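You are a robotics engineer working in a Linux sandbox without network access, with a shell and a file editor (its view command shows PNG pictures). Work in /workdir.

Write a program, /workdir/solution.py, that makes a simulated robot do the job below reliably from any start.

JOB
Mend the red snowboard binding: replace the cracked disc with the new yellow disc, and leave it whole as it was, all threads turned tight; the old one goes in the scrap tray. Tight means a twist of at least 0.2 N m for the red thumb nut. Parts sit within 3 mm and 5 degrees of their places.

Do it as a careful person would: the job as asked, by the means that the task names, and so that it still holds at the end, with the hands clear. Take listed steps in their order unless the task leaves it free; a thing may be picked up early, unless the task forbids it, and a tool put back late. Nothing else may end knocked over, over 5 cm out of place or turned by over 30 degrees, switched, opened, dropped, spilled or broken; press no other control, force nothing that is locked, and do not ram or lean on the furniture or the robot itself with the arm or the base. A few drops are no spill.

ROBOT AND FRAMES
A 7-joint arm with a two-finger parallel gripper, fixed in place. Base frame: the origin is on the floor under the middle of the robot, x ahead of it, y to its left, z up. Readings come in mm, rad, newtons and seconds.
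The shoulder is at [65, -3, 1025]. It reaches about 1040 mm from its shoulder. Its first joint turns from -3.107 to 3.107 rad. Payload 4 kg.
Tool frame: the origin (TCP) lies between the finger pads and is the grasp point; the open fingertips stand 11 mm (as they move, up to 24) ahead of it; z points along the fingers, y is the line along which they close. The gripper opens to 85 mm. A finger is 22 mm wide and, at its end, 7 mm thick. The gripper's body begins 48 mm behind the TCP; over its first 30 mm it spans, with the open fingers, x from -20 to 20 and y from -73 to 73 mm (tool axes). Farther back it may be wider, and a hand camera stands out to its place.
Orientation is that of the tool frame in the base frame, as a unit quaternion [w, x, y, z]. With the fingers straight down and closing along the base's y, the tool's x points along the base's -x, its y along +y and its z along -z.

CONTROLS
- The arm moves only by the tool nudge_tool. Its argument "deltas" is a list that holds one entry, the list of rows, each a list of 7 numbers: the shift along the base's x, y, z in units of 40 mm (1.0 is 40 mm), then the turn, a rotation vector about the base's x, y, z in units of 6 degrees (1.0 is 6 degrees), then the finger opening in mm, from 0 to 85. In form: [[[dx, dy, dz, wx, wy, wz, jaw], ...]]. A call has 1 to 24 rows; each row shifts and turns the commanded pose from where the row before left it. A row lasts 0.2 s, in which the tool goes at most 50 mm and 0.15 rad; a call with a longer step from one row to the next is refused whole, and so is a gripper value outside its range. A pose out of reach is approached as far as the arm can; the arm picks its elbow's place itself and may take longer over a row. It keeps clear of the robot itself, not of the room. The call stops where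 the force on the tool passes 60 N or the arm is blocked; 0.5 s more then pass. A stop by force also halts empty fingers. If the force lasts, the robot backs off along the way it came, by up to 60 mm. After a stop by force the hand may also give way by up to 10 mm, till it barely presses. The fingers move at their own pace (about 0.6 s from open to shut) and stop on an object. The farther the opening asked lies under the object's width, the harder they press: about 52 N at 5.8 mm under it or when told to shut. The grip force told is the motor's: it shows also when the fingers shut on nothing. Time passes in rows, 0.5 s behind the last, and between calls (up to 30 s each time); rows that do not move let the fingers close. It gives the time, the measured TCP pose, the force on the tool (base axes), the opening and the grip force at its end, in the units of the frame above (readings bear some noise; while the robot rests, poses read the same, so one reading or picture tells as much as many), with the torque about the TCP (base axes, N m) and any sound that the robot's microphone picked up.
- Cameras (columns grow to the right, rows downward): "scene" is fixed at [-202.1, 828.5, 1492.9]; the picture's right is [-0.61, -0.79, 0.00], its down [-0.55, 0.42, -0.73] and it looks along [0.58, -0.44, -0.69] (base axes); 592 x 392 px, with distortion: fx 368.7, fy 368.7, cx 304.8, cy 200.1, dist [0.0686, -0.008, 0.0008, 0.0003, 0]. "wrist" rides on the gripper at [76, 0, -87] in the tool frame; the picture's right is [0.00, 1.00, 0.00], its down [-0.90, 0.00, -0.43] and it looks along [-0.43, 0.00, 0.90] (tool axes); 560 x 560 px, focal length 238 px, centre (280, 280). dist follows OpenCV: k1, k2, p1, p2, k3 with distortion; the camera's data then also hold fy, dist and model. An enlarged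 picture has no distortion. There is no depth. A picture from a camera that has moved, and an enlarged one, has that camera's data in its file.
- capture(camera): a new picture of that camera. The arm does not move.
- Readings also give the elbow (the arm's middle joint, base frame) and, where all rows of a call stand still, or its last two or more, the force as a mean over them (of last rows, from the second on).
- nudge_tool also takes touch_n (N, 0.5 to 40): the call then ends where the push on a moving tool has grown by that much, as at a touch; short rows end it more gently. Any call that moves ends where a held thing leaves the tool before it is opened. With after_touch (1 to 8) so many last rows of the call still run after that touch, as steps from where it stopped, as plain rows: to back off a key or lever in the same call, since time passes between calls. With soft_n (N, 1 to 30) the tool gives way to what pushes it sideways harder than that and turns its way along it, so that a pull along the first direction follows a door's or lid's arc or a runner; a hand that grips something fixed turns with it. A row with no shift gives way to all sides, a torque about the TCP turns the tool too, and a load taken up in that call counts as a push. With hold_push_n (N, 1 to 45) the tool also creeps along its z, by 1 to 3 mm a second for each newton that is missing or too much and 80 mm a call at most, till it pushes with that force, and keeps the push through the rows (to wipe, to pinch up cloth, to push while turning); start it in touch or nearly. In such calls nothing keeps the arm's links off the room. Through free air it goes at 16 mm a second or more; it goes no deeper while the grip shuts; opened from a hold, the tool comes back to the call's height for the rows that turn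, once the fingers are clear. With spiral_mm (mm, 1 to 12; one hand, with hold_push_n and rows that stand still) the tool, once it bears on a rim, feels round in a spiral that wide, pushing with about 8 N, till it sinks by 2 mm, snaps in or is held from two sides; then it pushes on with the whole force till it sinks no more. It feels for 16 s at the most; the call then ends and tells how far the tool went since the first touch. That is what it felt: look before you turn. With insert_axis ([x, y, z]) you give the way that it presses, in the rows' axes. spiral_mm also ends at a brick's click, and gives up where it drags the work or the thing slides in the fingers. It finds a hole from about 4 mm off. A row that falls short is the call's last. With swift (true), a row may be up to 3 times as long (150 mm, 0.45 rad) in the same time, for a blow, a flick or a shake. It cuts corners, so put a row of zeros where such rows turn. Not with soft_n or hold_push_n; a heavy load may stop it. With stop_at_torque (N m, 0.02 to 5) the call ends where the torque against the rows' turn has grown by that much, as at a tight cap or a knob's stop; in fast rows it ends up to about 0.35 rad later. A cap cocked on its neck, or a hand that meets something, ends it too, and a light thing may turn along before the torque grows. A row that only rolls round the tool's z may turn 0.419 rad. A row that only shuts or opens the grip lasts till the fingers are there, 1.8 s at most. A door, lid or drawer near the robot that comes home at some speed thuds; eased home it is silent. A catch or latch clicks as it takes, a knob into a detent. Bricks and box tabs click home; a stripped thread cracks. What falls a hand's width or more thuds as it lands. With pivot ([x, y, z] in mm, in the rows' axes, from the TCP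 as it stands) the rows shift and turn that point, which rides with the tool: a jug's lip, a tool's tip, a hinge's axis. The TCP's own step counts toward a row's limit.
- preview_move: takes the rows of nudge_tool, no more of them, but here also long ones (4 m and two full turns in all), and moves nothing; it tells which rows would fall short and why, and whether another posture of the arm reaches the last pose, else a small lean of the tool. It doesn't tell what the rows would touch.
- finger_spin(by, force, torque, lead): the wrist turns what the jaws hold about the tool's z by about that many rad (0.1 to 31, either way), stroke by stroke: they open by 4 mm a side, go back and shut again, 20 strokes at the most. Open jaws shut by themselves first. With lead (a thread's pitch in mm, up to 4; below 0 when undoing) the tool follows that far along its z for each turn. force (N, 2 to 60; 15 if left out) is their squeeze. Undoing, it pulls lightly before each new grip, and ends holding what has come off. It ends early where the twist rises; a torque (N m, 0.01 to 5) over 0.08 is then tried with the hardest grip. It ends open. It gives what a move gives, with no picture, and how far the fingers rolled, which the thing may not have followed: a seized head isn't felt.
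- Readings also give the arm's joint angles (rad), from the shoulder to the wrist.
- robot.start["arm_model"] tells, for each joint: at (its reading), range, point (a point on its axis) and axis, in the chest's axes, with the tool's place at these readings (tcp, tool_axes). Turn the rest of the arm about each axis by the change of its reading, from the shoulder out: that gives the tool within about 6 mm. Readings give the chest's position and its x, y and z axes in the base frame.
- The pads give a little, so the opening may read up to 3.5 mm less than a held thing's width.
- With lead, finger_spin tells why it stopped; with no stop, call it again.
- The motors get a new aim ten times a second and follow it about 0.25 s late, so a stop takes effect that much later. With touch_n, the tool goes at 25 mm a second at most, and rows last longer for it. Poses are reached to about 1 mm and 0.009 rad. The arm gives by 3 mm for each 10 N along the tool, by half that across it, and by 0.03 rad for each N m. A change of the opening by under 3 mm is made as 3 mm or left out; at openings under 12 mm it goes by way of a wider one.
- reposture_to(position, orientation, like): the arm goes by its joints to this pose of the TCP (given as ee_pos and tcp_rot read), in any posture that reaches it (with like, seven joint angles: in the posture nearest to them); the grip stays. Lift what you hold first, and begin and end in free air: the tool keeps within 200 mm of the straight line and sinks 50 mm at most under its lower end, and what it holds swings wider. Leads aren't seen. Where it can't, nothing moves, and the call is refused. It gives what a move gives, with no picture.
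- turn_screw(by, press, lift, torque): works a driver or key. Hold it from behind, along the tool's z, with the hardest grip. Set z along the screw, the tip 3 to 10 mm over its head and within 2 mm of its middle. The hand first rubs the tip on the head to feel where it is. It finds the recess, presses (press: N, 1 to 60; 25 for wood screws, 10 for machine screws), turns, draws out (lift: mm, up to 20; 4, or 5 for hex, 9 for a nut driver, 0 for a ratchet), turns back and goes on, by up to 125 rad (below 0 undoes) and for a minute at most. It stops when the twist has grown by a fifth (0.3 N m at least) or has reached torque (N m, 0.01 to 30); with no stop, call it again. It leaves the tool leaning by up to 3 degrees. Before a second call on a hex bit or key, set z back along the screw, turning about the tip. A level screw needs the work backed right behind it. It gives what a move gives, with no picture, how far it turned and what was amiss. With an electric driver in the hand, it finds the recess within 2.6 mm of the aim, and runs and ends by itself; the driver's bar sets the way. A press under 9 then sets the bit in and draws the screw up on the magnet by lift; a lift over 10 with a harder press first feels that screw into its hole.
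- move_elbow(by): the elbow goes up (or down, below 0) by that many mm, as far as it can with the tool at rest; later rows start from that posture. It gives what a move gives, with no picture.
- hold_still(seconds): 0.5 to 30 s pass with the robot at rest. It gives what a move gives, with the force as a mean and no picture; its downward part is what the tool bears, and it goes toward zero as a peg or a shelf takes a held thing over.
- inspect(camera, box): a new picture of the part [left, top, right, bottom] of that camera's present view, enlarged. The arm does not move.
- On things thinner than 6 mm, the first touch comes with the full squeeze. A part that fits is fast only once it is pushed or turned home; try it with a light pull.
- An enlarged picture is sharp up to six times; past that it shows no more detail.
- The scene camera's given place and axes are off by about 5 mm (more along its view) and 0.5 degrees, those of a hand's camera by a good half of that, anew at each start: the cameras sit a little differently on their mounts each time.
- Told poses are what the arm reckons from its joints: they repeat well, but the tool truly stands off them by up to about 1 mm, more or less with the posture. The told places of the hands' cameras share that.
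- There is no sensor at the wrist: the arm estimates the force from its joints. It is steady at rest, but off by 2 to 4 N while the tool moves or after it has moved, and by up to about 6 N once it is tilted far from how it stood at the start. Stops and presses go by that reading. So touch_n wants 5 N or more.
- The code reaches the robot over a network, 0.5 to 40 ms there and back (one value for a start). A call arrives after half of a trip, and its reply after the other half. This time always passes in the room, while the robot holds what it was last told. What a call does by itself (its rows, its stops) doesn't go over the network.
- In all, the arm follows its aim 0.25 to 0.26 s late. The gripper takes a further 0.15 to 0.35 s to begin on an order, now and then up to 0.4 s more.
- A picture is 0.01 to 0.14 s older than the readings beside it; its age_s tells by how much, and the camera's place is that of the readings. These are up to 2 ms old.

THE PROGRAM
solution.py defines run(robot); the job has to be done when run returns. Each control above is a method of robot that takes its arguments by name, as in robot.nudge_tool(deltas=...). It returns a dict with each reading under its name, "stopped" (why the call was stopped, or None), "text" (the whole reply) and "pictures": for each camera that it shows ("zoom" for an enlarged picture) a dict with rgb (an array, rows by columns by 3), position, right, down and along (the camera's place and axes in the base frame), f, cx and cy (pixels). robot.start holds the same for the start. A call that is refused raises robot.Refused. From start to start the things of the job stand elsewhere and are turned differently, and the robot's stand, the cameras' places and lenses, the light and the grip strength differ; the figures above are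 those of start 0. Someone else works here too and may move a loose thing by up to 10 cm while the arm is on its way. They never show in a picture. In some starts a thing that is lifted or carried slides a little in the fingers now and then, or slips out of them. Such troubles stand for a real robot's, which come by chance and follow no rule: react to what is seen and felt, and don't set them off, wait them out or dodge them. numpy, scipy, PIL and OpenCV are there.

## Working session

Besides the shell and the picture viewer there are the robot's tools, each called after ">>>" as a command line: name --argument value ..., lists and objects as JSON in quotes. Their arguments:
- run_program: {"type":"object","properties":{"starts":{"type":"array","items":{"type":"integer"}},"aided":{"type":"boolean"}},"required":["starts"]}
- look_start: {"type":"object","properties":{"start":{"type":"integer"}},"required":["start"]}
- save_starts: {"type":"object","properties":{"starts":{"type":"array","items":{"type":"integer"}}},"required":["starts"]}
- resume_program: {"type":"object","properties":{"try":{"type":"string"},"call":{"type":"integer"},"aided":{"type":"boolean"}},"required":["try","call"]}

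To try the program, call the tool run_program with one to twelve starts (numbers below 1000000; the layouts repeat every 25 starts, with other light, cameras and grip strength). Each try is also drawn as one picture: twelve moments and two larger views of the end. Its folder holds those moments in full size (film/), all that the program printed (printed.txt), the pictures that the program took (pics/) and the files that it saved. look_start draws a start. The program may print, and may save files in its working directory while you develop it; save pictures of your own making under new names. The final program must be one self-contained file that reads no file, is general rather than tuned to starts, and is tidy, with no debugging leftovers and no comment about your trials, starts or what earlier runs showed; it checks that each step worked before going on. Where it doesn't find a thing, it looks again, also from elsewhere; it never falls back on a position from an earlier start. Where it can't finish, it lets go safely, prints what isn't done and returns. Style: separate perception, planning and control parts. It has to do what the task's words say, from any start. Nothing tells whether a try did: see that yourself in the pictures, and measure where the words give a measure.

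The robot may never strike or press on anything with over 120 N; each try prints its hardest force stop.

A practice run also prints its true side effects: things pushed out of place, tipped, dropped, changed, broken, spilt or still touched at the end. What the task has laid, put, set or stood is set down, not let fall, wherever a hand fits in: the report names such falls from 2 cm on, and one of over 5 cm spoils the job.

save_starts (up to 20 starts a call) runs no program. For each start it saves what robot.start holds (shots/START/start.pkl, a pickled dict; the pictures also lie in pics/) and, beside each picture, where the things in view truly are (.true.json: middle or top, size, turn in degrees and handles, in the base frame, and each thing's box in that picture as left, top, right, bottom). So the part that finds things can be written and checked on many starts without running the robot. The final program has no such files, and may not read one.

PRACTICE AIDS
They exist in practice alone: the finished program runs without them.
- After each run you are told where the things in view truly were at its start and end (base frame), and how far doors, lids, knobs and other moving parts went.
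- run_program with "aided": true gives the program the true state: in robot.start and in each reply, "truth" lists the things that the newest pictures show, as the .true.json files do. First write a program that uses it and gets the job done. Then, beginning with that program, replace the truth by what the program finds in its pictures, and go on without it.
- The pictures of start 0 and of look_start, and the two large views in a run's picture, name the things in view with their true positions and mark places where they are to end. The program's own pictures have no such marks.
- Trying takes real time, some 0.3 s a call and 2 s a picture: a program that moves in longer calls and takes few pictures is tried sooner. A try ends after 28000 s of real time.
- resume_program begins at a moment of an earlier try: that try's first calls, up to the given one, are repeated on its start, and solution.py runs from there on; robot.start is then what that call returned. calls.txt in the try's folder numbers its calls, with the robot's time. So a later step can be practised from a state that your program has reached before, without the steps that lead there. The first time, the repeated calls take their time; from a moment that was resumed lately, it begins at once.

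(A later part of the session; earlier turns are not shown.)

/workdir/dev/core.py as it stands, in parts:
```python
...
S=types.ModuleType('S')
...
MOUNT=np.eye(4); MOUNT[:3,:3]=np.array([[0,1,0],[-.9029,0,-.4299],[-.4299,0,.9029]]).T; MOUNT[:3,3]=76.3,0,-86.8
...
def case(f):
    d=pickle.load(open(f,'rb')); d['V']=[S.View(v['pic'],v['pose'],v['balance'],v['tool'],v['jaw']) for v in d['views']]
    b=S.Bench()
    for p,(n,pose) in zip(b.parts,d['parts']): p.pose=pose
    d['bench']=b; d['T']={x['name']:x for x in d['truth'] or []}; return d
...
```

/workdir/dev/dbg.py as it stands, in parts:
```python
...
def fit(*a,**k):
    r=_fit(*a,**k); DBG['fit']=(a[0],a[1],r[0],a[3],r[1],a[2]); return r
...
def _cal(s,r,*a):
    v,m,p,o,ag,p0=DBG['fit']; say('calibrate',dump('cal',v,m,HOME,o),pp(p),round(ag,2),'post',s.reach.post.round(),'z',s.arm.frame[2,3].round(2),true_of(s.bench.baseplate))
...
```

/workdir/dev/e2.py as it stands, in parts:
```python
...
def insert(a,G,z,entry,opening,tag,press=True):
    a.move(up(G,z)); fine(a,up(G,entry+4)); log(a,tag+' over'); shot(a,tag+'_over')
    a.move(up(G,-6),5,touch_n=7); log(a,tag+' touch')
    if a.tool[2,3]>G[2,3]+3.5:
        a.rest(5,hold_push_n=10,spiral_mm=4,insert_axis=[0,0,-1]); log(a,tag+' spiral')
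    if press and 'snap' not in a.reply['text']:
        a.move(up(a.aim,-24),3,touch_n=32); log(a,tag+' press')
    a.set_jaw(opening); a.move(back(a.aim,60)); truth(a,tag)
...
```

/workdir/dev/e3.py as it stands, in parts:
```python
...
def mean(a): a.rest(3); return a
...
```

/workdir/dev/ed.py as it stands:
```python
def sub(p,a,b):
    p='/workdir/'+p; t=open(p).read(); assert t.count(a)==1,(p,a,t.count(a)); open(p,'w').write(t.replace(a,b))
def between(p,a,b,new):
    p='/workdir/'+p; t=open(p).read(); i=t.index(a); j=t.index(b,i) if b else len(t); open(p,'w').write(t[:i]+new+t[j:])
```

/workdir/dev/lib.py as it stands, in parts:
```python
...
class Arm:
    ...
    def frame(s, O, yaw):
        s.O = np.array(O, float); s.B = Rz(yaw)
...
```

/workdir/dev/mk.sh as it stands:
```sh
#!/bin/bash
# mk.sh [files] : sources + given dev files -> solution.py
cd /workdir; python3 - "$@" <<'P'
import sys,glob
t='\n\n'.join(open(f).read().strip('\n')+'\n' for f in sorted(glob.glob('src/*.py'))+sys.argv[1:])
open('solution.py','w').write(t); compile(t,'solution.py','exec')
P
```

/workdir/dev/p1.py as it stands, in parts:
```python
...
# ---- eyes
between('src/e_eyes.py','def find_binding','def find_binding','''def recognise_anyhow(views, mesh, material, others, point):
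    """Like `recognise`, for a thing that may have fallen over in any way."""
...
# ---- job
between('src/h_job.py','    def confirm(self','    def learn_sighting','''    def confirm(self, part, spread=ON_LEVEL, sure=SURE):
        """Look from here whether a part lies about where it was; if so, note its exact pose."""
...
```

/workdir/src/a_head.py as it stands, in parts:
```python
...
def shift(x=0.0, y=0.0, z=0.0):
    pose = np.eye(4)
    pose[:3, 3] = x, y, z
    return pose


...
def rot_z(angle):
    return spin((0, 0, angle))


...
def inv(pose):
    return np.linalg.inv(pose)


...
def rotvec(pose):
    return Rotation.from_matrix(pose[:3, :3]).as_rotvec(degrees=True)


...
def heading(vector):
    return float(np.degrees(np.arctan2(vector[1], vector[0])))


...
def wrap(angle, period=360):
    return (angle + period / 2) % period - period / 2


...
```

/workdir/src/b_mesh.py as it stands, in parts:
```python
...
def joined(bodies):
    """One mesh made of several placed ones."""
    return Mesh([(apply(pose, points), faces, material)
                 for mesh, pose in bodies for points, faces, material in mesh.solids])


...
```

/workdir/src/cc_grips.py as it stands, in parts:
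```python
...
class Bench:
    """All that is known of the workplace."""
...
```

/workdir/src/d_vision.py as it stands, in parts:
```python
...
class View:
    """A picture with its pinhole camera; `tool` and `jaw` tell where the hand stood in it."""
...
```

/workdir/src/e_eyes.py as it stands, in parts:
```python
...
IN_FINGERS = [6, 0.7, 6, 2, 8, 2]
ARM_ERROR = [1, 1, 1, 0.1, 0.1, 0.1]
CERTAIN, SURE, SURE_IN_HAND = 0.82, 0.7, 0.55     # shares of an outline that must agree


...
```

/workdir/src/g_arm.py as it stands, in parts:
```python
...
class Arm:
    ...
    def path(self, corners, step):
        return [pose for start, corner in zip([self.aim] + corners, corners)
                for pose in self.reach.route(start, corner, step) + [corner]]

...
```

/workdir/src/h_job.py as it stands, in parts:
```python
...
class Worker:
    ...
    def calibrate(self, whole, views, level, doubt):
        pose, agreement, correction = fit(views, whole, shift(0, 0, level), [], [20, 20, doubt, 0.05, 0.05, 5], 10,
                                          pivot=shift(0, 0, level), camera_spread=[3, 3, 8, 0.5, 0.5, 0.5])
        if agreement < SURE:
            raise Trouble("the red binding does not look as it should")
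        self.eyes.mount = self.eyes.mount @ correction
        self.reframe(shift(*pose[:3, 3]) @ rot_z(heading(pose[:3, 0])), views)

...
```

```bash
cd /workdir; cat src/f_plan.py
```

```text
# ================================================================ planning

UPPER_ARM, FOREARM, WRIST_TO_TCP = 420.7, 314.5, 309.5
LONGEST_SPAN, EASY_SPAN, WIDEST_TWIST, STEEPEST_LEAN = 726.0, 705.0, 160.0, 70.0
SAFE_DROOP, MOST_BEND = 18.0, 111.0     # a wrist that is straighter may flip over; it cannot bend any more
STAND_OFF = 45.0
CARD_FOOT, CARD_LEAN = 180.0, 0.55
TABLE_SIDE = 160.0      # how far from the middle line things may be set down
CLEARINGS = ([(x, y, 0) for x, y in ((0, 135), (0, -160), (-15, -120), (-15, -200), (65, -160), (60, 110))]
             + [(x, y, TABLE) for x, y in ((132, 20), (-132, 20), (132, -160), (-80, 345), (20, 360), (110, 335))])
Transfer = namedtuple("Transfer", "grip goal cost")


def lean_and_facing(pose):
    """Splits a tool's orientation into a lean away from straight down and a heading."""
    lean = unit((pose[1, 2], -pose[0, 2], 0)) * tilt_of(pose @ DOWNWARD)
    return lean, heading((spin(-lean) @ pose)[:3, 0])


class Reach:
    """What the arm can do from its post, a point on its first joint's axis level with the shoulder."""

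    def __init__(self, post):
        self.post = post

    def outward(self, point):
        return heading(np.subtract(point, self.post))

    def twist(self, tool):
        """How far the camera is turned from pointing away from the robot."""
        return wrap(lean_and_facing(tool)[1] - self.outward(apply(tool, (0, 0, -WRIST_TO_TCP))))

    def wrist_angles(self, tool):
        """How far the wrist is bent with the elbow up: in all, and downward from the forearm."""
        wrist = apply(tool, (0, 0, -WRIST_TO_TCP)) - self.post
        span = length(wrist)
        corner = np.arccos((span ** 2 + FOREARM ** 2 - UPPER_ARM ** 2) / (2 * span * FOREARM))
        slope = np.arcsin(wrist[2] / span) - corner
        forearm, under = (np.append(unit(wrist[:2]) * np.cos(a), np.sin(a)) for a in (slope, slope - np.pi / 2))
        return np.degrees([np.arccos(forearm @ tool[:3, 2]), np.arcsin(under @ tool[:3, 2])])

    def strain(self, tool, least_droop=-8):
        """0 for an easy pose, more for an awkward one, infinite for one out of reach."""
        wrist = apply(tool, (0, 0, -WRIST_TO_TCP)) - self.post
        if (not 280 < length(wrist) < LONGEST_SPAN or length(wrist[:2]) < 170
                or tilt_of(tool @ DOWNWARD) > STEEPEST_LEAN or abs(self.twist(tool)) > WIDEST_TWIST + 2):
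            return np.inf
        bend, droop = self.wrist_angles(tool)
        if bend > MOST_BEND or droop < least_droop:
            return np.inf
        return max(length(wrist) - EASY_SPAN, 1.5 * SAFE_DROOP - droop, 0) / 4 + abs(self.twist(tool)) / 60

    def haven(self, tool):
        """A pose high up, with the wrist nearly straight, at which the arm can change its posture."""
        side = rot_z(self.outward(apply(tool, (0, 0, -WRIST_TO_TCP))))
        return (shift(*self.post) @ side @ shift(430, 0, 390) @ rot_y(-62)
                @ hand_pose((0, 0, -WRIST_TO_TCP), np.clip(self.twist(tool), -WIDEST_TWIST, WIDEST_TWIST)))

    def route(self, start, goal, step):
        """Poses from start to goal, turning the way round that the last joint allows."""
        (lean, facing), (goal_lean, goal_facing) = lean_and_facing(start), lean_and_facing(goal)
        turn = wrap(goal_facing - facing)
        if abs(turn) > 10:
            turn += 360 * round((self.twist(goal) - self.twist(start) - turn) / 360)
        offset = goal[:3, 3] - start[:3, 3]
        count = int(max(length(offset) / step, (abs(turn) + length(goal_lean - lean)) / 8)) + 1
        return [shift(*start[:3, 3] + t * offset) @ spin(lean + t * (goal_lean - lean))
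                @ hand_pose((0, 0, 0), facing + t * turn) for t in np.arange(1, count + 1) / count]

    def elbow_sag(self, tool, elbow):
        """How far the elbow lies under the highest place it could have."""
        axis = unit(apply(tool, (0, 0, -WRIST_TO_TCP)) - self.post)
        spoke = elbow - self.post - axis * (axis @ (elbow - self.post))
        return length(spoke) * length(axis[:2]) - spoke[2]

    def viewpoints(self, mount, point, distance, angles):
        """Tool poses in reach that look at a point; an angle is the camera's turn off outward and its pitch."""
        for side, pitch in angles:
            tool = hand_pose((0, 0, 0), self.outward(point) + side, pitch + tilt_of(mount))
            tool = shift(*point - apply(tool @ mount, (0, 0, distance))) @ tool
            if self.strain(tool, SAFE_DROOP) < np.inf:
                yield tool


class Room:
    """The space that a set of placed meshes leaves free."""

    CELL, CELLS = 4.0, 500

    def __init__(self, bodies):
        self.points = np.vstack([apply(pose, mesh.cloud) for mesh, pose in bodies])
        self.skyline = lru_cache(self.skyline)

    @cached_property
    def tree(self):
        return cKDTree(self.points)

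    @cached_property
    def heights(self):
        heights = np.full((self.CELLS, self.CELLS), TABLE, np.float32)
        np.maximum.at(heights, self.cells(self.points), self.points[:, 2])
        return heights

    def cells(self, points):
        return tuple(np.clip(points[:, :2] / self.CELL + self.CELLS / 2, 0, self.CELLS - 1).astype(int).T)

    def skyline(self, margin):
        """For each cell, the height of the highest thing within the margin."""
        return cv2.dilate(self.heights, np.ones((2 * int(margin / self.CELL) + 1,) * 2, np.uint8))

    def admits(self, points, gap):
        return points[:, 2].min() > TABLE + gap and self.misses(points, gap)

    def misses(self, points, gap):
        low = points[points[:, 2] < self.skyline(gap + self.CELL)[self.cells(points)] + gap]
        return np.isinf(self.tree.query(low, distance_upper_bound=gap)[0]).all()

    def safe_height(self, poses, points, margin, headroom):
        """How high these poses' origins must lie for points that ride on them to pass over everything."""
        heights = self.skyline(margin)
        needed = [-np.inf]
        for pose in poses:
            placed = apply(pose, points)
            lift = (heights[self.cells(placed)] + headroom - placed[:, 2]).max()
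            if lift > 0:
                needed.append(pose[2, 3] + lift)
        return max(needed)


class Planner:
    """Chooses grips and ways."""

    def __init__(self, bench, reach):
        self.bench, self.reach, self.wrist = bench, reach, wrist_mesh().cloud[::6]
        self.last_room = None, None

    def room(self, without):
        """The free space as it is now, but for one part."""
        bodies = self.bench.bodies(without)
        key = [(id(mesh), pose.tobytes()) for mesh, pose in bodies]
        if key != self.last_room[0]:
            self.last_room = key, Room(bodies)
        return self.last_room[1]

    def hand(self, jaw):
        return np.vstack([hand_mesh(round(jaw)).cloud, self.wrist])

    def way(self, start, goal, jaws, load=None, hold=None):
        """Corners of a way over everything, as low as is safe, while the opening goes from one of `jaws` to the other.

        `load` is a part held with the tool at `hold`.
        """
        room = self.room(load)
        hand = np.vstack([self.hand(jaw)[::5] for jaw in {*jaws, sum(jaws) / 2}])
        riders = [(hand, 9, 9), (apply(inv(hold), load.mesh.cloud), 9, load.slack)] if load else [(hand, 14, 14)]
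        across, along, _ = goal[:3, 3] - start[:3, 3]
        bends, ways = [[]], []
        if load and min(abs(across), abs(along)) > 40:
            bends += [[shift(across, 0, 0) @ start], [shift(0, along, 0) @ start]]
        for bend in bends:
            corners = [start, *bend, goal]
            poses = [start] + [pose for leg in zip(corners, corners[1:]) for pose in self.reach.route(*leg, 10)]
            height = max(room.safe_height(poses, *rider) for rider in riders)
            over = [raised(corner, max(height - corner[2, 3], 0)) for corner in corners]
            ways.append((max(height, 0) + 8 * len(bend), over if height > start[2, 3] else over[1:]))
        corners = min(ways, key=lambda way: way[0])[1]
        return corners + [goal] * bool(corners[-1][2, 3] > goal[2, 3])

    def viewpoints(self, mount, point, distance, angles, load=None):
        """Poses in reach that look at a point and keep clear of things and of the card behind them."""
        room, hand = self.room(load), self.hand(85)[::5]
        for farther in (0, 40, 80):
            for tool in self.reach.viewpoints(mount, point, distance + farther, angles):
                x, _, z = apply(tool, hand).T
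                if room.safe_height([tool], hand, 20, 20) == -np.inf and all(x < CARD_FOOT + CARD_LEAN * (z - TABLE)):
                    yield tool

    def two_viewpoints(self, mount, point, distance, angles, load=None):
        """Poses that look at a point from two sides, if it can be with nothing in front of it."""
        room, tools = self.room(load), list(self.viewpoints(mount, point, distance, angles, load))
        tools = [tool for tool in tools if room.misses(np.linspace(point, (tool @ mount)[:3, 3], 60)[4:], 10)] or tools
        rays = [(tool @ mount)[:3, 2] for tool in tools]
        return tools[:1] + [tool for _, tool in ranked([max(ray @ rays[0], 0.9) for ray in rays[1:]], tools[1:])[:1]]

    def strain(self, tool, lift):
        strain = self.reach.strain(tool)
        if strain < np.inf:
            strain = max(strain, self.reach.strain(raised(tool, lift)), self.reach.strain(backed(tool, STAND_OFF)))
        return strain

    def has_room(self, room, tool, grip):
        """Whether the open hand can come to this pose and shut there."""
        shut, opened = hand_mesh(round(grip.width)).cloud, self.hand(grip.opening)
        return (room.admits(apply(tool, shut), 1.1) and room.admits(apply(tool, self.wrist), 4)
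                and all(room.admits(apply(backed(tool, back), opened), 1.5) for back in (0, 20, STAND_OFF)))

    def would_hook(self, part):
        """Whether a part that is lifted from where it lies would catch a loose one."""
        loose = [(other.mesh, other.pose) for other in self.bench.neighbours(part)]
        swept = np.vstack([apply(raised(part.pose, height), part.mesh.cloud) for height in range(10, 100, 5)])
        return bool(loose) and not Room(loose).misses(swept, 2.5)

    def suits(self, room, part, pose, grip):
        return self.strain(pose @ grip.pose, part.entry + 10) < np.inf and self.has_room(room, pose @ grip.pose, grip)

    def can_carry(self, room, part, pose, goal, grip):
        """Whether a part held in this grip can be carried from a pose to a goal and let go there."""
        ends = [raised(end @ grip.pose, 12) for end in (pose, goal)]
        return self.has_room(room, goal @ grip.pose, grip) and all(
            self.reach.strain(corner) < np.inf for corner in self.way(*ends, (grip.width,) * 2, part, grip.pose))

    def transfer(self, part, pose, goals, grips, held=False):
        """The easiest of the grips with which a part can be brought from a pose to one of the goals, or None."""
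        room, best, lift = self.room(part), Transfer(None, None, np.inf), part.entry + 10
        firsts = [grip.cost + (0 if held else self.strain(pose @ grip.pose, lift)) for grip in grips]
        ways = [length(apply(goal - pose, part.mesh.middle)) / 50 for goal in goals]
        for first, grip in ranked(firsts, grips):
            if first + min(ways, default=np.inf) >= best.cost - 1:
                break
            if held or self.has_room(room, pose @ grip.pose, grip):
                costs = [first + way + self.strain(goal @ grip.pose, lift) for way, goal in zip(ways, goals)]
                for cost, goal in ranked(costs, goals):
                    if cost < best.cost and self.can_carry(room, part, pose, goal, grip):
                        best = Transfer(grip, goal, cost)
        return best if best.grip else None

    def places(self, part, pose):
        """Free places for a part, with the side down that is down in this pose."""
        room, places = self.room(part), []
        for turn in yaws(360, 30):
            points = apply(turn @ pose, part.mesh.cloud[::3])
            foot = np.append((points.min(0) + points.max(0))[:2] / 2, apply(pose, part.mesh.points)[:, 2].min())
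            for clearing in CLEARINGS:
                placed = points + clearing - foot
                if (np.abs(placed[:, 0]).max() < (TABLE_SIDE if clearing[2] else BOARD_SIDE)
                        and room.admits(placed + (0, 0, 11), 8)):
                    places.append(shift(*clearing - foot) @ turn @ pose)
        return places

    def stands(self, part):
        """Free places for a part that is upright."""
        if part is self.bench.highback:
            room = self.room(part)
            return [pose for pose in edge_stands() if room.admits(apply(raised(pose, 9), part.mesh.cloud), 3.5)]
        return [part.park] * (part.park is not None) + self.places(part, HOME)

    def refuges(self, part, other):
        """Places away from another part where a part can still be taken when its turn comes."""
        earlier = self.bench.binding[:self.bench.binding.index(part)]
        room = Room(self.bench.bodies(part) + [(fitted.mesh, fitted.home) for fitted in earlier])
        return [pose for pose in self.stands(part) if part.gap(other.middle, pose) > other.mesh.radius + 75
                and any(self.suits(room, part, pose, grip) for grip in part.grips)]

    def fitting(self, part, grips):
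        """The grips in which the hand meets the part with nothing but its pads."""
        itself = Room([(part.mesh, HOME)])
        return [grip for grip in grips if all(
            itself.misses(apply(backed(grip.pose, back), self.hand(jaw)), 1.5)
            for back, jaw in ((0, grip.width + 8), (0, grip.opening), (15, grip.opening), (30, grip.opening)))]

    def toward(self, part, goals, grips):
        """A transfer to one of the goals, or else to a place from which there is one, or None."""
        room = self.room(part)
        useful = [grip for grip in grips if any(self.suits(room, part, goal, grip) for goal in goals)]
        return self.transfer(part, part.pose, goals, useful) or self.transfer(part, part.pose, [
            pose for pose in self.places(part, part.pose) if self.transfer(part, pose, goals, useful)], grips)

    def stopover(self, part, goals):
        """For a part that lies awkwardly: a transfer that stands it up, tips it over or lays it elsewhere."""
        grips = part.grips + self.fitting(part, part.spare_grips)
        stands = [pose for pose in self.stands(part) if self.transfer(part, pose, goals, part.grips)]
        transfer = self.toward(part, stands, grips)
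        tilts = [tilt for beyond, tilt in part.tips if tilt_of(part.pose) > beyond]
        if transfer is None and tilts:
            tipped = [raised(pose, 4) for sign in (1, -1) for pose in self.places(part, rot_y(sign * tilts[0]))]
            transfer = self.toward(part, tipped, grips)
        elsewhere = [pose for pose in self.places(part, part.pose) if apart(pose, part.pose, part.mesh.middle)[0] > 30]
        return transfer or self.transfer(part, part.pose, elsewhere, grips)
```

```bash
cd /workdir; cat > dev/t23.py <<'E'
from core import *
import re,os
files=sorted(glob.glob('/workdir/runs/02[236]_start*/*_cal.pkl'))
seen={}
for f in files: seen.setdefault(os.path.dirname(f),[]).append(f)
b=S.Bench(); whole=S.joined([(p.mesh,p.pose) for p in b.binding])
def trial(d,spreads,joint=False):
    F=d['frame']; t=d['T'].get('red baseplate')
    views=[S.View(v['pic'],v['tool']@MOUNT,v['balance'],v['tool'],v['jaw']) for v in d['views']]
    mount=np.eye(4); frame=F.copy()
    for doubt,cs in spreads:
        pose,ag,c=S.fit(views,whole,np.eye(4),[],[20,20,doubt,.05,.05,5],10,pivot=np.eye(4),camera_spread=cs)
        mount=mount@c
        fr=S.shift(*pose[:3,3])@S.rot_z(S.heading(pose[:3,0])); frame=frame@fr
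        for v in views: v.pose,v.tool=S.inv(fr)@v.pose,S.inv(fr)@v.tool
    return S.wrap(S.heading(frame[:3,0])-t['yaw'],90),ag,mount
V={'one':[(0.01,[3,3,8,.5,.5,.5])],'tight':[(0.01,[3,3,8,.5,.5,.05])],'tighter':[(0.01,[3,3,8,.3,.3,.01])]}
R={k:[] for k in V}
for dd,fs in list(seen.items())[int(sys.argv[1])::2]:
    d=case(fs[-1])
    if 'red baseplate' not in d['T']: continue
    out=f"{os.path.basename(dd):14s} was {S.wrap(S.heading(d['frame'][:3,0])-d['T']['red baseplate']['yaw'],90):5.2f}"
    for k,sp in V.items():
        y,ag,m=trial(d,sp); R[k].append(y); out+=f" | {k} {y:5.2f} {ag:.2f} {m[:3,3].round(1)} {S.rotvec(m).round(1)}"
    print(out,flush=True)
print({k:(np.mean(v).round(2),np.std(v).round(2),np.abs(v).max().round(2)) for k,v in R.items()})
E
cd dev; (OMP_NUM_THREADS=1 timeout 550 python3 t23.py 0 > /tmp/a0.txt 2>&1 &  OMP_NUM_THREADS=1 timeout 550 python3 t23.py 1 > /tmp/a1.txt 2>&1; wait); cat /tmp/a0.txt /tmp/a1.txt | sed 's/  */ /g'
```

```text
022_start0 was 0.24 | one 0.25 0.95 [ 2.1 -0.5 -3.8] [-0.2 0. -0.3] | tight -0.01 0.95 [ 2.4 -0.5 -3.8] [-0.2 -0.1 -0. ] | tighter -0.01 0.94 [ 2.4 -0.5 -3.8] [-0.2 -0.1 -0. ]
022_start11 was 0.37 | one 0.23 0.95 [-0.7 -0.1 10.2] [-0.1 0.1 -0.2] | tight 0.04 0.95 [-0.6 -0. 10.2] [-0.1 0.1 -0. ] | tighter 0.03 0.95 [-0.6 -0. 10.2] [-0.1 0.1 -0. ]
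022_start3 was 0.03 | one -0.06 0.96 [1. 0.8 1.6] [-0.5 0.2 -0.1] | tight -0.12 0.96 [1. 0.8 1.6] [-0.5 0.2 -0. ] | tighter -0.12 0.96 [1.1 0.9 1.6] [-0.4 0.2 -0. ]
022_start5 was -0.46 | one -0.38 0.96 [2.3 0.4 5.1] [-0.3 -0.1 0.1] | tight -0.27 0.95 [2.2 0.4 5.1] [-0.3 -0.1 0. ] | tighter -0.26 0.95 [2.2 0.4 5.1] [-0.3 -0.1 0. ]
022_start6 was -0.39 | one -0.35 0.96 [-1.3 1.7 1.6] [-0.4 -0. 0.1] | tight -0.24 0.96 [-1.4 1.7 1.6] [-0.4 -0. 0. ] | tighter -0.24 0.96 [-1.4 1.8 1.6] [-0.4 -0. 0. ]
022_start8 was -0.27 | one -0.14 0.97 [-2.4 2.2 0.3] [-0.2 -0. 0.2] | tight 0.06 0.97 [-2.6 2.2 0.3] [-0.2 0. 0. ] | tighter 0.06 0.97 [-2.6 2.3 0.3] [-0.2 0. 0. ]
023_start0 was -0.55 | one -0.42 0.95 [ 2.8 0.2 -3.9] [-0. -0.2 0.4] | tight -0.01 0.95 [ 2.4 0.3 -3.9] [ 0. -0.1 0. ] | tighter -0.01 0.95 [ 2.4 0.3 -3.9] [ 0. -0.1 0. ]
023_start3 was -0.04 | one -0.14 0.95 [1.2 0.4 1.8] [-0.5 0.2 -0. ] | tight -0.15 0.95 [1.2 0.4 1.8] [-0.5 0.2 -0. ] | tighter -0.15 0.95 [1.2 0.4 1.8] [-0.5 0.2 0. ]
023_start5 was -0.38 | one -0.36 0.94 [ 2.5 -0.3 5. ] [-0.4 -0.1 0.1] | tight -0.26 0.95 [ 2.4 -0.3 5. ] [-0.4 -0.1 0. ] | tighter -0.26 0.94 [ 2.4 -0.2 5. ] [-0.4 -0.1 0. ]
023_start77 was -0.53 | one -0.52 0.94 [2.2 0. 0.3] [-0.1 -0.2 0.2] | tight -0.34 0.94 [ 2. -0. 0.3] [-0.1 -0.2 0. ] | tighter -0.33 0.95 [ 2. -0. 0.3] [-0.1 -0.2 0. ]
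023_start81 was 0.75 | one 0.46 0.93 [-1.2 -2.4 -1.5] [ 0.2 0. -0.6] | tight -0.14 0.93 [-0.6 -2.4 -1.5] [ 0.2 -0.1 -0. ] | tighter -0.16 0.93 [-0.6 -2.4 -1.5] [ 0.2 -0.1 -0. ]
023_start86 was 0.25 | one 0.14 0.94 [-2.3 2.6 1.3] [ 0. 0.2 -0.3] | tight -0.14 0.94 [-2.2 2.6 1.3] [ 0. 0.2 -0. ] | tighter -0.15 0.93 [-2.1 2.6 1.3] [ 0. 0.2 -0. ]
026_start0 was -0.35 | one -0.30 0.95 [ 2.6 -0. -3.8] [-0.1 -0.1 0.3] | tight -0.01 0.94 [ 2.3 0. -3.8] [-0.1 -0.1 0. ] | tighter -0.01 0.94 [ 2.3 0.1 -3.8] [-0.1 -0.1 0. ]
026_start103 was 0.21 | one 0.17 0.95 [ 1.3 2.8 -3. ] [ 0.2 -0.1 -0. ] | tight 0.14 0.95 [ 1.4 2.8 -3. ] [ 0.2 -0.1 -0. ] | tighter 0.14 0.95 [ 1.3 2.8 -3. ] [ 0.2 -0.1 -0. ]
026_start107 was 0.54 | one 0.45 0.96 [1.8 0.1 2.2] [-0.1 0.3 -0.3] | tight 0.17 0.96 [2. 0. 2.2] [-0.1 0.3 -0. ] | tighter 0.16 0.96 [2. 0. 2.2] [-0.1 0.3 -0. ]
026_start111 was -0.93 | one -0.63 0.93 [ 1.1 -1.1 5.5] [0.3 0. 0.7] | tight 0.04 0.94 [ 0.4 -1.1 5.5] [0.3 0.2 0. ] | tighter 0.05 0.93 [ 0.5 -1.2 5.5] [0.3 0.1 0. ]
026_start54 was -0.62 | one -0.55 0.95 [ 1.1 -0.9 1.1] [0. 0.2 0.2] | tight -0.38 0.95 [ 0.9 -0.9 1.1] [0. 0.2 0. ] | tighter -0.38 0.95 [ 0.9 -0.9 1.1] [0. 0.2 0. ]
026_start81 was 1.27 | one 0.77 0.93 [-2.1 -2.4 -1.6] [ 0.1 0.2 -0.9] | tight -0.13 0.92 [-1.2 -2.3 -1.6] [ 0.1 0. -0. ] | tighter -0.14 0.91 [-1.2 -2.4 -1.6] [ 0.1 0. -0. ]
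{'one': (np.float64(-0.08), np.float64(0.39), np.float64(0.77)), 'tight': (np.float64(-0.1), np.float64(0.16), np.float64(0.38)), 'tighter': (np.float64(-0.1), np.float64(0.15), np.float64(0.38))}
022_start1 was 0.31 | one 0.29 0.97 [ 2.2 -0.2 4.3] [-0.1 0. -0.3] | tight 0.03 0.96 [ 2.4 -0.1 4.3] [-0.1 -0. -0. ] | tighter 0.02 0.96 [ 2.4 -0.1 4.3] [-0.1 -0. -0. ]
022_start2 was -0.36 | one -0.27 0.94 [ 2.3 -3.5 -0.9] [-0. 0. 0.4] | tight 0.08 0.95 [ 2.1 -3.5 -0.9] [-0. 0.1 0. ] | tighter 0.09 0.93 [ 2.1 -3.5 -0.9] [-0. 0.1 0. ]
022_start37 was 0.68 | one 0.43 0.95 [-3.9 -3. 1.5] [ 0. -0. -0.4] | tight 0.03 0.94 [-3.5 -3.1 1.5] [ 0. -0.1 -0. ] | tighter 0.03 0.95 [-3.5 -3.1 1.5] [ 0. -0.1 -0. ]
022_start54 was -0.87 | one -0.69 0.95 [ 1.8 -1.1 1.4] [ 0. -0.1 0.3] | tight -0.41 0.95 [ 1.5 -1.1 1.4] [ 0. -0. 0.] | tighter -0.40 0.94 [ 1.5 -1.1 1.4] [ 0. -0. 0.]
022_start7 was -0.17 | one -0.05 0.96 [-1.1 -1. 1.2] [ 0.2 -0.1 0.3] | tight 0.21 0.96 [-1.4 -1. 1.3] [0.2 0. 0. ] | tighter 0.21 0.96 [-1.4 -1. 1.3] [0.2 0. 0. ]
022_start9 was -0.35 | one -0.34 0.96 [-0.5 -2. 6.2] [-0.1 0.1 -0. ] | tight -0.36 0.96 [-0.5 -2. 6.2] [-0.1 0.1 -0. ] | tighter -0.36 0.96 [-0.5 -2. 6.2] [-0.1 0.1 0. ]
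023_start1 was -0.04 | one 0.05 0.96 [2.7 0. 4.3] [-0. -0.1 -0. ] | tight 0.03 0.96 [2.7 0. 4.3] [-0. -0.1 -0. ] | tighter 0.03 0.96 [2.7 0. 4.3] [-0. -0.1 -0. ]
023_start37 was -0.03 | one -0.01 0.95 [-3.6 -2.7 1.5] [ 0.1 -0. -0. ] | tight -0.02 0.95 [-3.6 -2.7 1.5] [ 0.1 -0. -0. ] | tighter -0.02 0.95 [-3.6 -2.8 1.5] [ 0.1 -0. -0. ]
023_start54 was -0.58 | one -0.51 0.95 [ 1.2 -0.9 1.1] [0. 0.1 0.2] | tight -0.35 0.95 [ 1. -0.9 1.1] [0. 0.1 0. ] | tighter -0.34 0.95 [ 1.1 -0.9 1.1] [0. 0.1 0. ]
023_start79 was -0.24 | one -0.29 0.96 [-2.6 0.3 1.2] [-0.2 0.1 0.1] | tight -0.22 0.97 [-2.7 0.3 1.2] [-0.2 0.1 0. ] | tighter -0.22 0.96 [-2.7 0.3 1.2] [-0.2 0.1 0. ]
023_start83 was -0.91 | one -0.82 0.95 [-2.7 -3. -6.7] [-0.2 -0.2 0.4] | tight -0.41 0.96 [-3.1 -3.1 -6.7] [-0.2 -0.1 0. ] | tighter -0.40 0.95 [-3.1 -3. -6.7] [-0.2 -0.1 0. ]
023_start9 was -0.47 | one -0.42 0.95 [-0.3 -1.7 6.2] [-0. 0.1 0.1] | tight -0.33 0.95 [-0.4 -1.7 6.2] [-0. 0.2 0. ] | tighter -0.33 0.95 [-0.3 -1.7 6.2] [-0. 0.2 0. ]
026_start102 was 1.62 | one 1.25 0.92 [ 0.8 0.1 -1.1] [-0.4 0.2 -1.2] | tight 0.13 0.88 [ 2. -0. -1.] [-0.4 -0.1 -0. ] | tighter 0.11 0.88 [ 1.9 0.1 -1. ] [-0.4 -0.1 -0. ]
026_start105 was 0.37 | one 0.29 0.95 [ 1. -0.4 3.8] [-0.1 0. 0. ] | tight 0.31 0.94 [ 1. -0.4 3.8] [-0.1 0. 0. ] | tighter 0.31 0.95 [ 1. -0.4 3.8] [-0.1 0. 0. ]
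026_start110 was 0.02 | one 0.02 0.95 [-2. -0.6 3.4] [ 0. -0.2 -0.1] | tight -0.04 0.96 [-1.9 -0.6 3.4] [ 0. -0.3 -0. ] | tighter -0.04 0.96 [-1.9 -0.6 3.4] [ 0. -0.2 -0. ]
026_start112 was -0.10 | one 0.01 0.96 [ 2.2 -1.2 3. ] [-0.2 0.1 0.4] | tight 0.39 0.95 [ 1.9 -1.3 2.9] [-0.2 0.2 0. ] | tighter 0.39 0.96 [ 1.9 -1.2 2.9] [-0.2 0.2 0. ]
026_start79 was -0.56 | one -0.53 0.95 [-2.4 0.3 1.2] [-0.2 0. 0.3] | tight -0.22 0.95 [-2.7 0.2 1.2] [-0.2 0.1 0. ] | tighter -0.22 0.95 [-2.7 0.3 1.2] [-0.2 0.1 0. ]
026_start83 was -1.45 | one -1.24 0.94 [-1.8 -3.3 -6.7] [-0.3 -0.3 0.8] | tight -0.42 0.93 [-2.8 -3.3 -6.7] [-0.3 -0.1 0. ] | tighter -0.40 0.94 [-2.8 -3.3 -6.7] [-0.3 -0.1 0. ]
{'one': (np.float64(-0.16), np.float64(0.54), np.float64(1.25)), 'tight': (np.float64(-0.09), np.float64(0.25), np.float64(0.42)), 'tighter': (np.float64(-0.09), np.float64(0.25), np.float64(0.4))}
```

```bash
cd /workdir; python3 - <<'E'
import sys; sys.path.insert(0,'dev')
from ed import sub
sub('src/h_job.py','camera_spread=[3, 3, 8, 0.5, 0.5, 0.5])','camera_spread=MOUNT_ERROR)')
sub('src/e_eyes.py','ARM_ERROR = [1, 1, 1, 0.1, 0.1, 0.1]\n','ARM_ERROR = [1, 1, 1, 0.1, 0.1, 0.1]\nMOUNT_ERROR = [3, 3, 8, 0.5, 0.5, 0.05]     # from above, a roll of the camera looks like a turn of the thing seen\n')
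E
dev/mk.sh; python3 -m pyflakes solution.py 2>&1 | head; awk 'length>120' solution.py | head; cat src/b_mesh.py src/c_parts.py
```

```text
python3.13: No module named pyflakes
# ================================================================ shapes of the parts

OPEN_AIR, RED, YELLOW, BEIGE, PALE, DARK, GREY, METAL, SLOT, DECK, SUN, HAND = range(12)


class Mesh:
    """Closed triangle surfaces with a material for each triangle, and their edges."""

    def __init__(self, solids):
        self.solids = solids
        points, faces, materials = [], [], []
        count = 0
        for solid_points, solid_faces, material in solids:
            points.append(solid_points)
            faces.append(solid_faces + count)
            materials.append(np.full(len(solid_faces), material))
            count += len(solid_points)
        self.points = np.vstack(points)
        self.faces = np.vstack(faces)
        self.materials = np.concatenate(materials)
        sides = np.sort(self.faces[:, [0, 1, 1, 2, 2, 0]].reshape(-1, 2), axis=1)
        order = np.lexsort(sides.T)
        self.edges = sides[order[::2]]
        self.edge_faces = order.reshape(-1, 2) // 3
        self.middle = (self.points.min(0) + self.points.max(0)) / 2
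        self.radius = float(np.linalg.norm(self.points - self.middle, axis=1).max())

    @cached_property
    def cloud(self):
        """Points all over the surface, about 3 mm apart."""
        points = []
        for a, b, c in self.points[self.faces[self.materials != SUN]]:
            u, v = (np.linspace(0, 1, int(length(side) / 2.5) + 2) for side in (b - a, c - a))
            u, v = np.meshgrid(u, v)
            points += [a + np.outer(u[u + v <= 1], b - a) + np.outer(v[u + v <= 1], c - a),
                       np.linspace(b, c, int(length(c - b) / 2.5) + 2)]
        points = np.vstack(points)
        cells = np.round(points / 2.5).astype(np.int64) @ (1, 1 << 12, 1 << 24)
        return points[np.unique(cells, return_index=True)[1]]


def joined(bodies):
    """One mesh made of several placed ones."""
    return Mesh([(apply(pose, points), faces, material)
                 for mesh, pose in bodies for points, faces, material in mesh.solids])


def loft(rings, material):
    """The solid through a series of convex rings with equally many corners."""
    rings = np.asarray(rings, float)
    count, corners = rings.shape[:2]
    index = np.arange(count * corners).reshape(count, corners)
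    after = np.roll(index, -1, axis=1)
    faces = [np.stack([index[:-1], after[:-1], after[1:]], -1).reshape(-1, 3),
             np.stack([index[:-1], after[1:], index[1:]], -1).reshape(-1, 3)]
    for k in range(1, corners - 1):
        faces.append([index[0, [0, k + 1, k]], index[-1, [0, k, k + 1]]])
    faces = np.vstack(faces)
    points = rings.reshape(-1, 3)
    if np.linalg.det(points[faces]).sum() < 0:
        faces = faces[:, ::-1]
    return points, faces, material


def prism(outline, bottom, top, material, pose=np.eye(4)):
    return loft([apply(pose, [(x, y, z) for x, y in outline]) for z in (bottom, top)], material)


def block(x, y, half_x, half_y, bottom, top, material, pose=np.eye(4)):
    outline = [(x + i * half_x, y + j * half_y) for i, j in ((-1, -1), (1, -1), (1, 1), (-1, 1))]
    return prism(outline, bottom, top, material, pose)


def turned(x, profile, material, steps=6):
    """A round solid with an upright axis; the profile lists heights and radii."""
    return loft([[(u, v, z) for u, v in circle(x, radius, steps)] for z, radius in profile], material)


def rounded(x, y, half_x, half_y, radius, steps=6):
    """Outline of a rectangle with round corners."""
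    outline = []
    for quarter, (i, j) in enumerate(((1, 1), (-1, 1), (-1, -1), (1, -1))):
        for angle in np.radians(90 * quarter + 90 * (np.arange(steps) + 0.5) / steps):
            outline.append((x + i * (half_x - radius) + radius * np.cos(angle),
                            y + j * (half_y - radius) + radius * np.sin(angle)))
    return outline


def circle(x, radius, steps=6):
    return rounded(x, 0, radius, radius, radius, steps)


def mirrored(rows):
    """A series of points from the plane y = 0 outward, completed by its mirror image."""
    rows = np.array(rows, float)
    return np.vstack([rows[:0:-1] * (1, -1, 1), rows])


TABLE, BOARD_SIDE = -32.0, 97.0
STRAP_X, HIGHBACK_X, SOCKET_Y = -34.8, 39.3, 62.5
FLANGE_BOTTOM, FLANGE_TOP, BAR_TOP = 5.3, 7.7, 17.0
STUD_X, NUT_HEIGHT, PITCH = 25.0, 10.0, 1.0
WALL = 3.9
HIGHBACK_FOOT = mirrored([(90.4, 0, 35.5), (89.4, 12.7, 35.5), (86.7, 25.8, 35.5), (81.8, 37.8, 35.5),
                          (75.7, 47.9, 35.5), (68.2, 55.7, 35.5), (58.8, 61.8, 35.5), (46.8, 64.2, 35.5)])
HIGHBACK_RIM = mirrored([(106.4, 0, 136.6), (105.2, 12.7, 136.6), (101.8, 24.7, 136.2), (94.5, 36.7, 128.4),
                         (83.9, 47.1, 105.9), (68.4, 57.4, 67.8), (62.4, 60.5, 58.2), (45.8, 64.7, 55.8)])


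def tabs(x):
    return [block(x, side * SOCKET_Y, 8.8, 1.8, 18.2, 44.2, DARK) for side in (-1, 1)]


def baseplate_mesh():
    solids = [prism(rounded(4.2, 0, 90.4, 52.3, 21.2, 4), 0, 5, DARK)]
    for side in (-1, 1):
        solids.append(block(2.2, side * 53.8, 61.5, 5.7, 5, 17, DARK))
        for x in (STRAP_X, HIGHBACK_X):
            solids += [block(x, side * SOCKET_Y, 13.8, 6.3, 17.8, 32.8, RED),
                       block(x, side * SOCKET_Y, 9.7, 2.6, 31.8, 32.85, SLOT),
                       block(x, side * SOCKET_Y, 13.8, 6.3, 5, 17.8, DARK)]
    for x in (-64.2, 68.2):
        solids.append(turned(x, ((5, 4), (10.6, 4), (14, 1.9)), RED, 3))
    return Mesh(solids)


def highback_mesh():
    foot, rim = HIGHBACK_FOOT, HIGHBACK_RIM
    out = WALL * unit(np.cross(np.gradient(foot, axis=0), (0, 0, 1)))
    cushion = block(-2.05, 0, 2.05, 15.2, 0, 58.3, GREY, shift(92.3, 0, 74.3) @ rot_y(9.2))
    return Mesh([loft(np.stack([foot, rim, rim - out, foot - out], 1), RED), cushion] + tabs(HIGHBACK_X))


def strap_mesh():
    knots = mirrored([(22.2, 0, 93.9), (21.2, 16.5, 92.4), (18.8, 31.8, 87.8), (15.6, 44.6, 80.6),
                      (12.5, 54.9, 70.9), (9.5, 62.2, 57.5), (8.7, 64.5, 44.3)])
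    edge = CubicSpline(np.arange(13), knots)(np.linspace(0, 12, 25))
    half, arch = edge * (1, 0, 0), edge * (0, 1, 1) + (STRAP_X, 0, 0)
    inward = 7.1 * unit(np.cross(np.gradient(arch, axis=0), (1, 0, 0)))
    band = loft(np.stack([arch - half, arch + half, arch + half + inward, arch - half + inward], 1), RED)
    buckles = [block(0, 0, 6.8, 11.3, -2.3, 2.3, METAL, shift(STRAP_X, side * 55.9, 73.9) @ rot_x(-side * 49.1))
               for side in (-1, 1)]
    return Mesh([band] + buckles + tabs(STRAP_X))


def footbed_mesh():
    widths = [(-83.4, 23.6), (-69.4, 37.6), (-44.8, 37.7), (-14.5, 26.8), (30, 26.8), (59.1, 30.4), (82.2, 27.8),
              (92.8, 12.6)]
    sole = loft([[(x, -y, 28.9), (x, y, 28.9), (x, y, 33.9), (x, -y, 33.9)] for x, y in widths], GREY)
    stripes = [block(x, 0, 1.6, 20.1, 33, 34, RED) for x in (-68.3, -60.3, -52.3, 51.8, 59.8)]
    return Mesh([sole, block(-67, 0, 13.6, 21.8, 5, 28.9, GREY), block(68.3, 0, 12.8, 21.7, 5, 28.9, GREY)] + stripes)


def disc_mesh(material):
    holes = [prism(circle(side * STUD_X, 3.4, 3), BAR_TOP - 1, BAR_TOP + 0.15, DARK) for side in (-1, 1)]
    return Mesh([prism(circle(0, 43.9, 10), FLANGE_BOTTOM, FLANGE_TOP, material),
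                 prism(circle(0, 38), 0.5, FLANGE_BOTTOM, material),
                 prism(rounded(0, 0, 40.4, 15.3, 15.3), FLANGE_TOP, BAR_TOP + 0.1, material)] + holes)


def nut_mesh():
    bore = prism(circle(0, 3.2, 3), -0.05, NUT_HEIGHT + 0.05, SLOT)
    return Mesh([turned(0, ((0, 11.2), (1, 12.1), (9, 12.1), (NUT_HEIGHT, 11.7)), RED), bore])


def studs_mesh():
    return Mesh([prism(circle(side * STUD_X, 2.6, 3), 0, 23, METAL) for side in (-1, 1)])


def tray_mesh():
    """The tray with its walls drawn in, since only its brim makes a sharp outline."""
    foot, brim, lip, floor = (np.insert(rounded(0, 0, 75 - inset, 62.5 - inset, radius, 3), 2, z, axis=1)
                              for inset, radius, z in ((15, 4, 0), (0, 12, 23.5), (3, 9, 23.5), (14, 4, 4)))
    sections = np.stack([foot, brim, lip, floor], 1)
    return Mesh([loft([foot, floor], PALE), loft(sections[:7], PALE), loft(sections[[6, 7, 8, 9, 10, 11, 0]], PALE)])


def bench_mesh():
    """The snowboard with its painted sun, its clamps and the blue binding."""
    nose = np.array([(0, 0, 98.5), (160, 0, 100), (345, 0, 110), (380, 5, 109), (410, 14, 98), (435, 24, 68),
                     (452, 36, 15)])
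    sections = np.vstack([nose[:0:-1] * (-1, 1, 1), nose]) - (160, 0, 0)
    solids = [loft([[(-x, y, z - 10), (x, y, z - 10), (x, y, z), (-x, y, z)] for y, z, x in sections], DECK),
              prism(circle(0, 38), -1, 0.3, SUN, shift(44, 190, 3.5) @ rot_x(5.3))]
    for mesh in (baseplate_mesh(), footbed_mesh(), highback_mesh(), strap_mesh()):
        solids += [(points - (0, 320, 0), faces, DECK) for points, faces, _ in mesh.solids]
    return Mesh(solids + [block(x, y, 16, 18, TABLE, 12, DECK) for x in (-116, 116) for y in (141, -461)])


def ground(points):
    """The height of the board or the table under these points."""
    return np.where((np.abs(points[:, 0]) < BOARD_SIDE) & (points[:, 1] < 240), 0, TABLE)


def tip_reach(jaw):
    """How far the fingertips stand ahead of the TCP at this opening."""
    return 11 + 57.15 * (np.sqrt(1 - (jaw / 114.3 - 0.094) ** 2) - 0.76)


@lru_cache(maxsize=None)
def hand_mesh(jaw, spare=0):
    """The gripper at this opening in the tool frame, with some mm to spare all round."""
    y, z = jaw / 2, tip_reach(jaw)
    solids = [block(0, 0, 23 + spare, 39 + spare, -100, spare - 48, HAND)]
    links = [(z - 10 + 4 * spare, 8, y + 6, y + 9 + 3 * spare), (z - 28, 14, y + 5, y + 21),
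             (z - 38, 20, y + 4, y + 32), (-62, 20, min(y + 4, 5), max(y + 34, 60)), (-100, 20, 5, 73)]
    for side in (-1, 1):
        solids.append(block(0, side * (y + 3.5 + spare / 2), 11 + spare, 3.5 + spare, z - 38, z + spare, HAND))
        solids.append(loft([[(i * (x + spare), side * edge, h) for i, edge in
                             ((-1, inner), (1, inner), (1, outer + 2 * spare), (-1, outer + 2 * spare))]
                            for h, x, inner, outer in links], HAND))
    return Mesh(solids)


def wrist_mesh():
    """The camera and the arm's last links, in the tool frame."""
    return Mesh([block(50, 0, 50, 46, -130, -72, HAND), prism(circle(0, 50, 3), -360, -80, HAND)])
```

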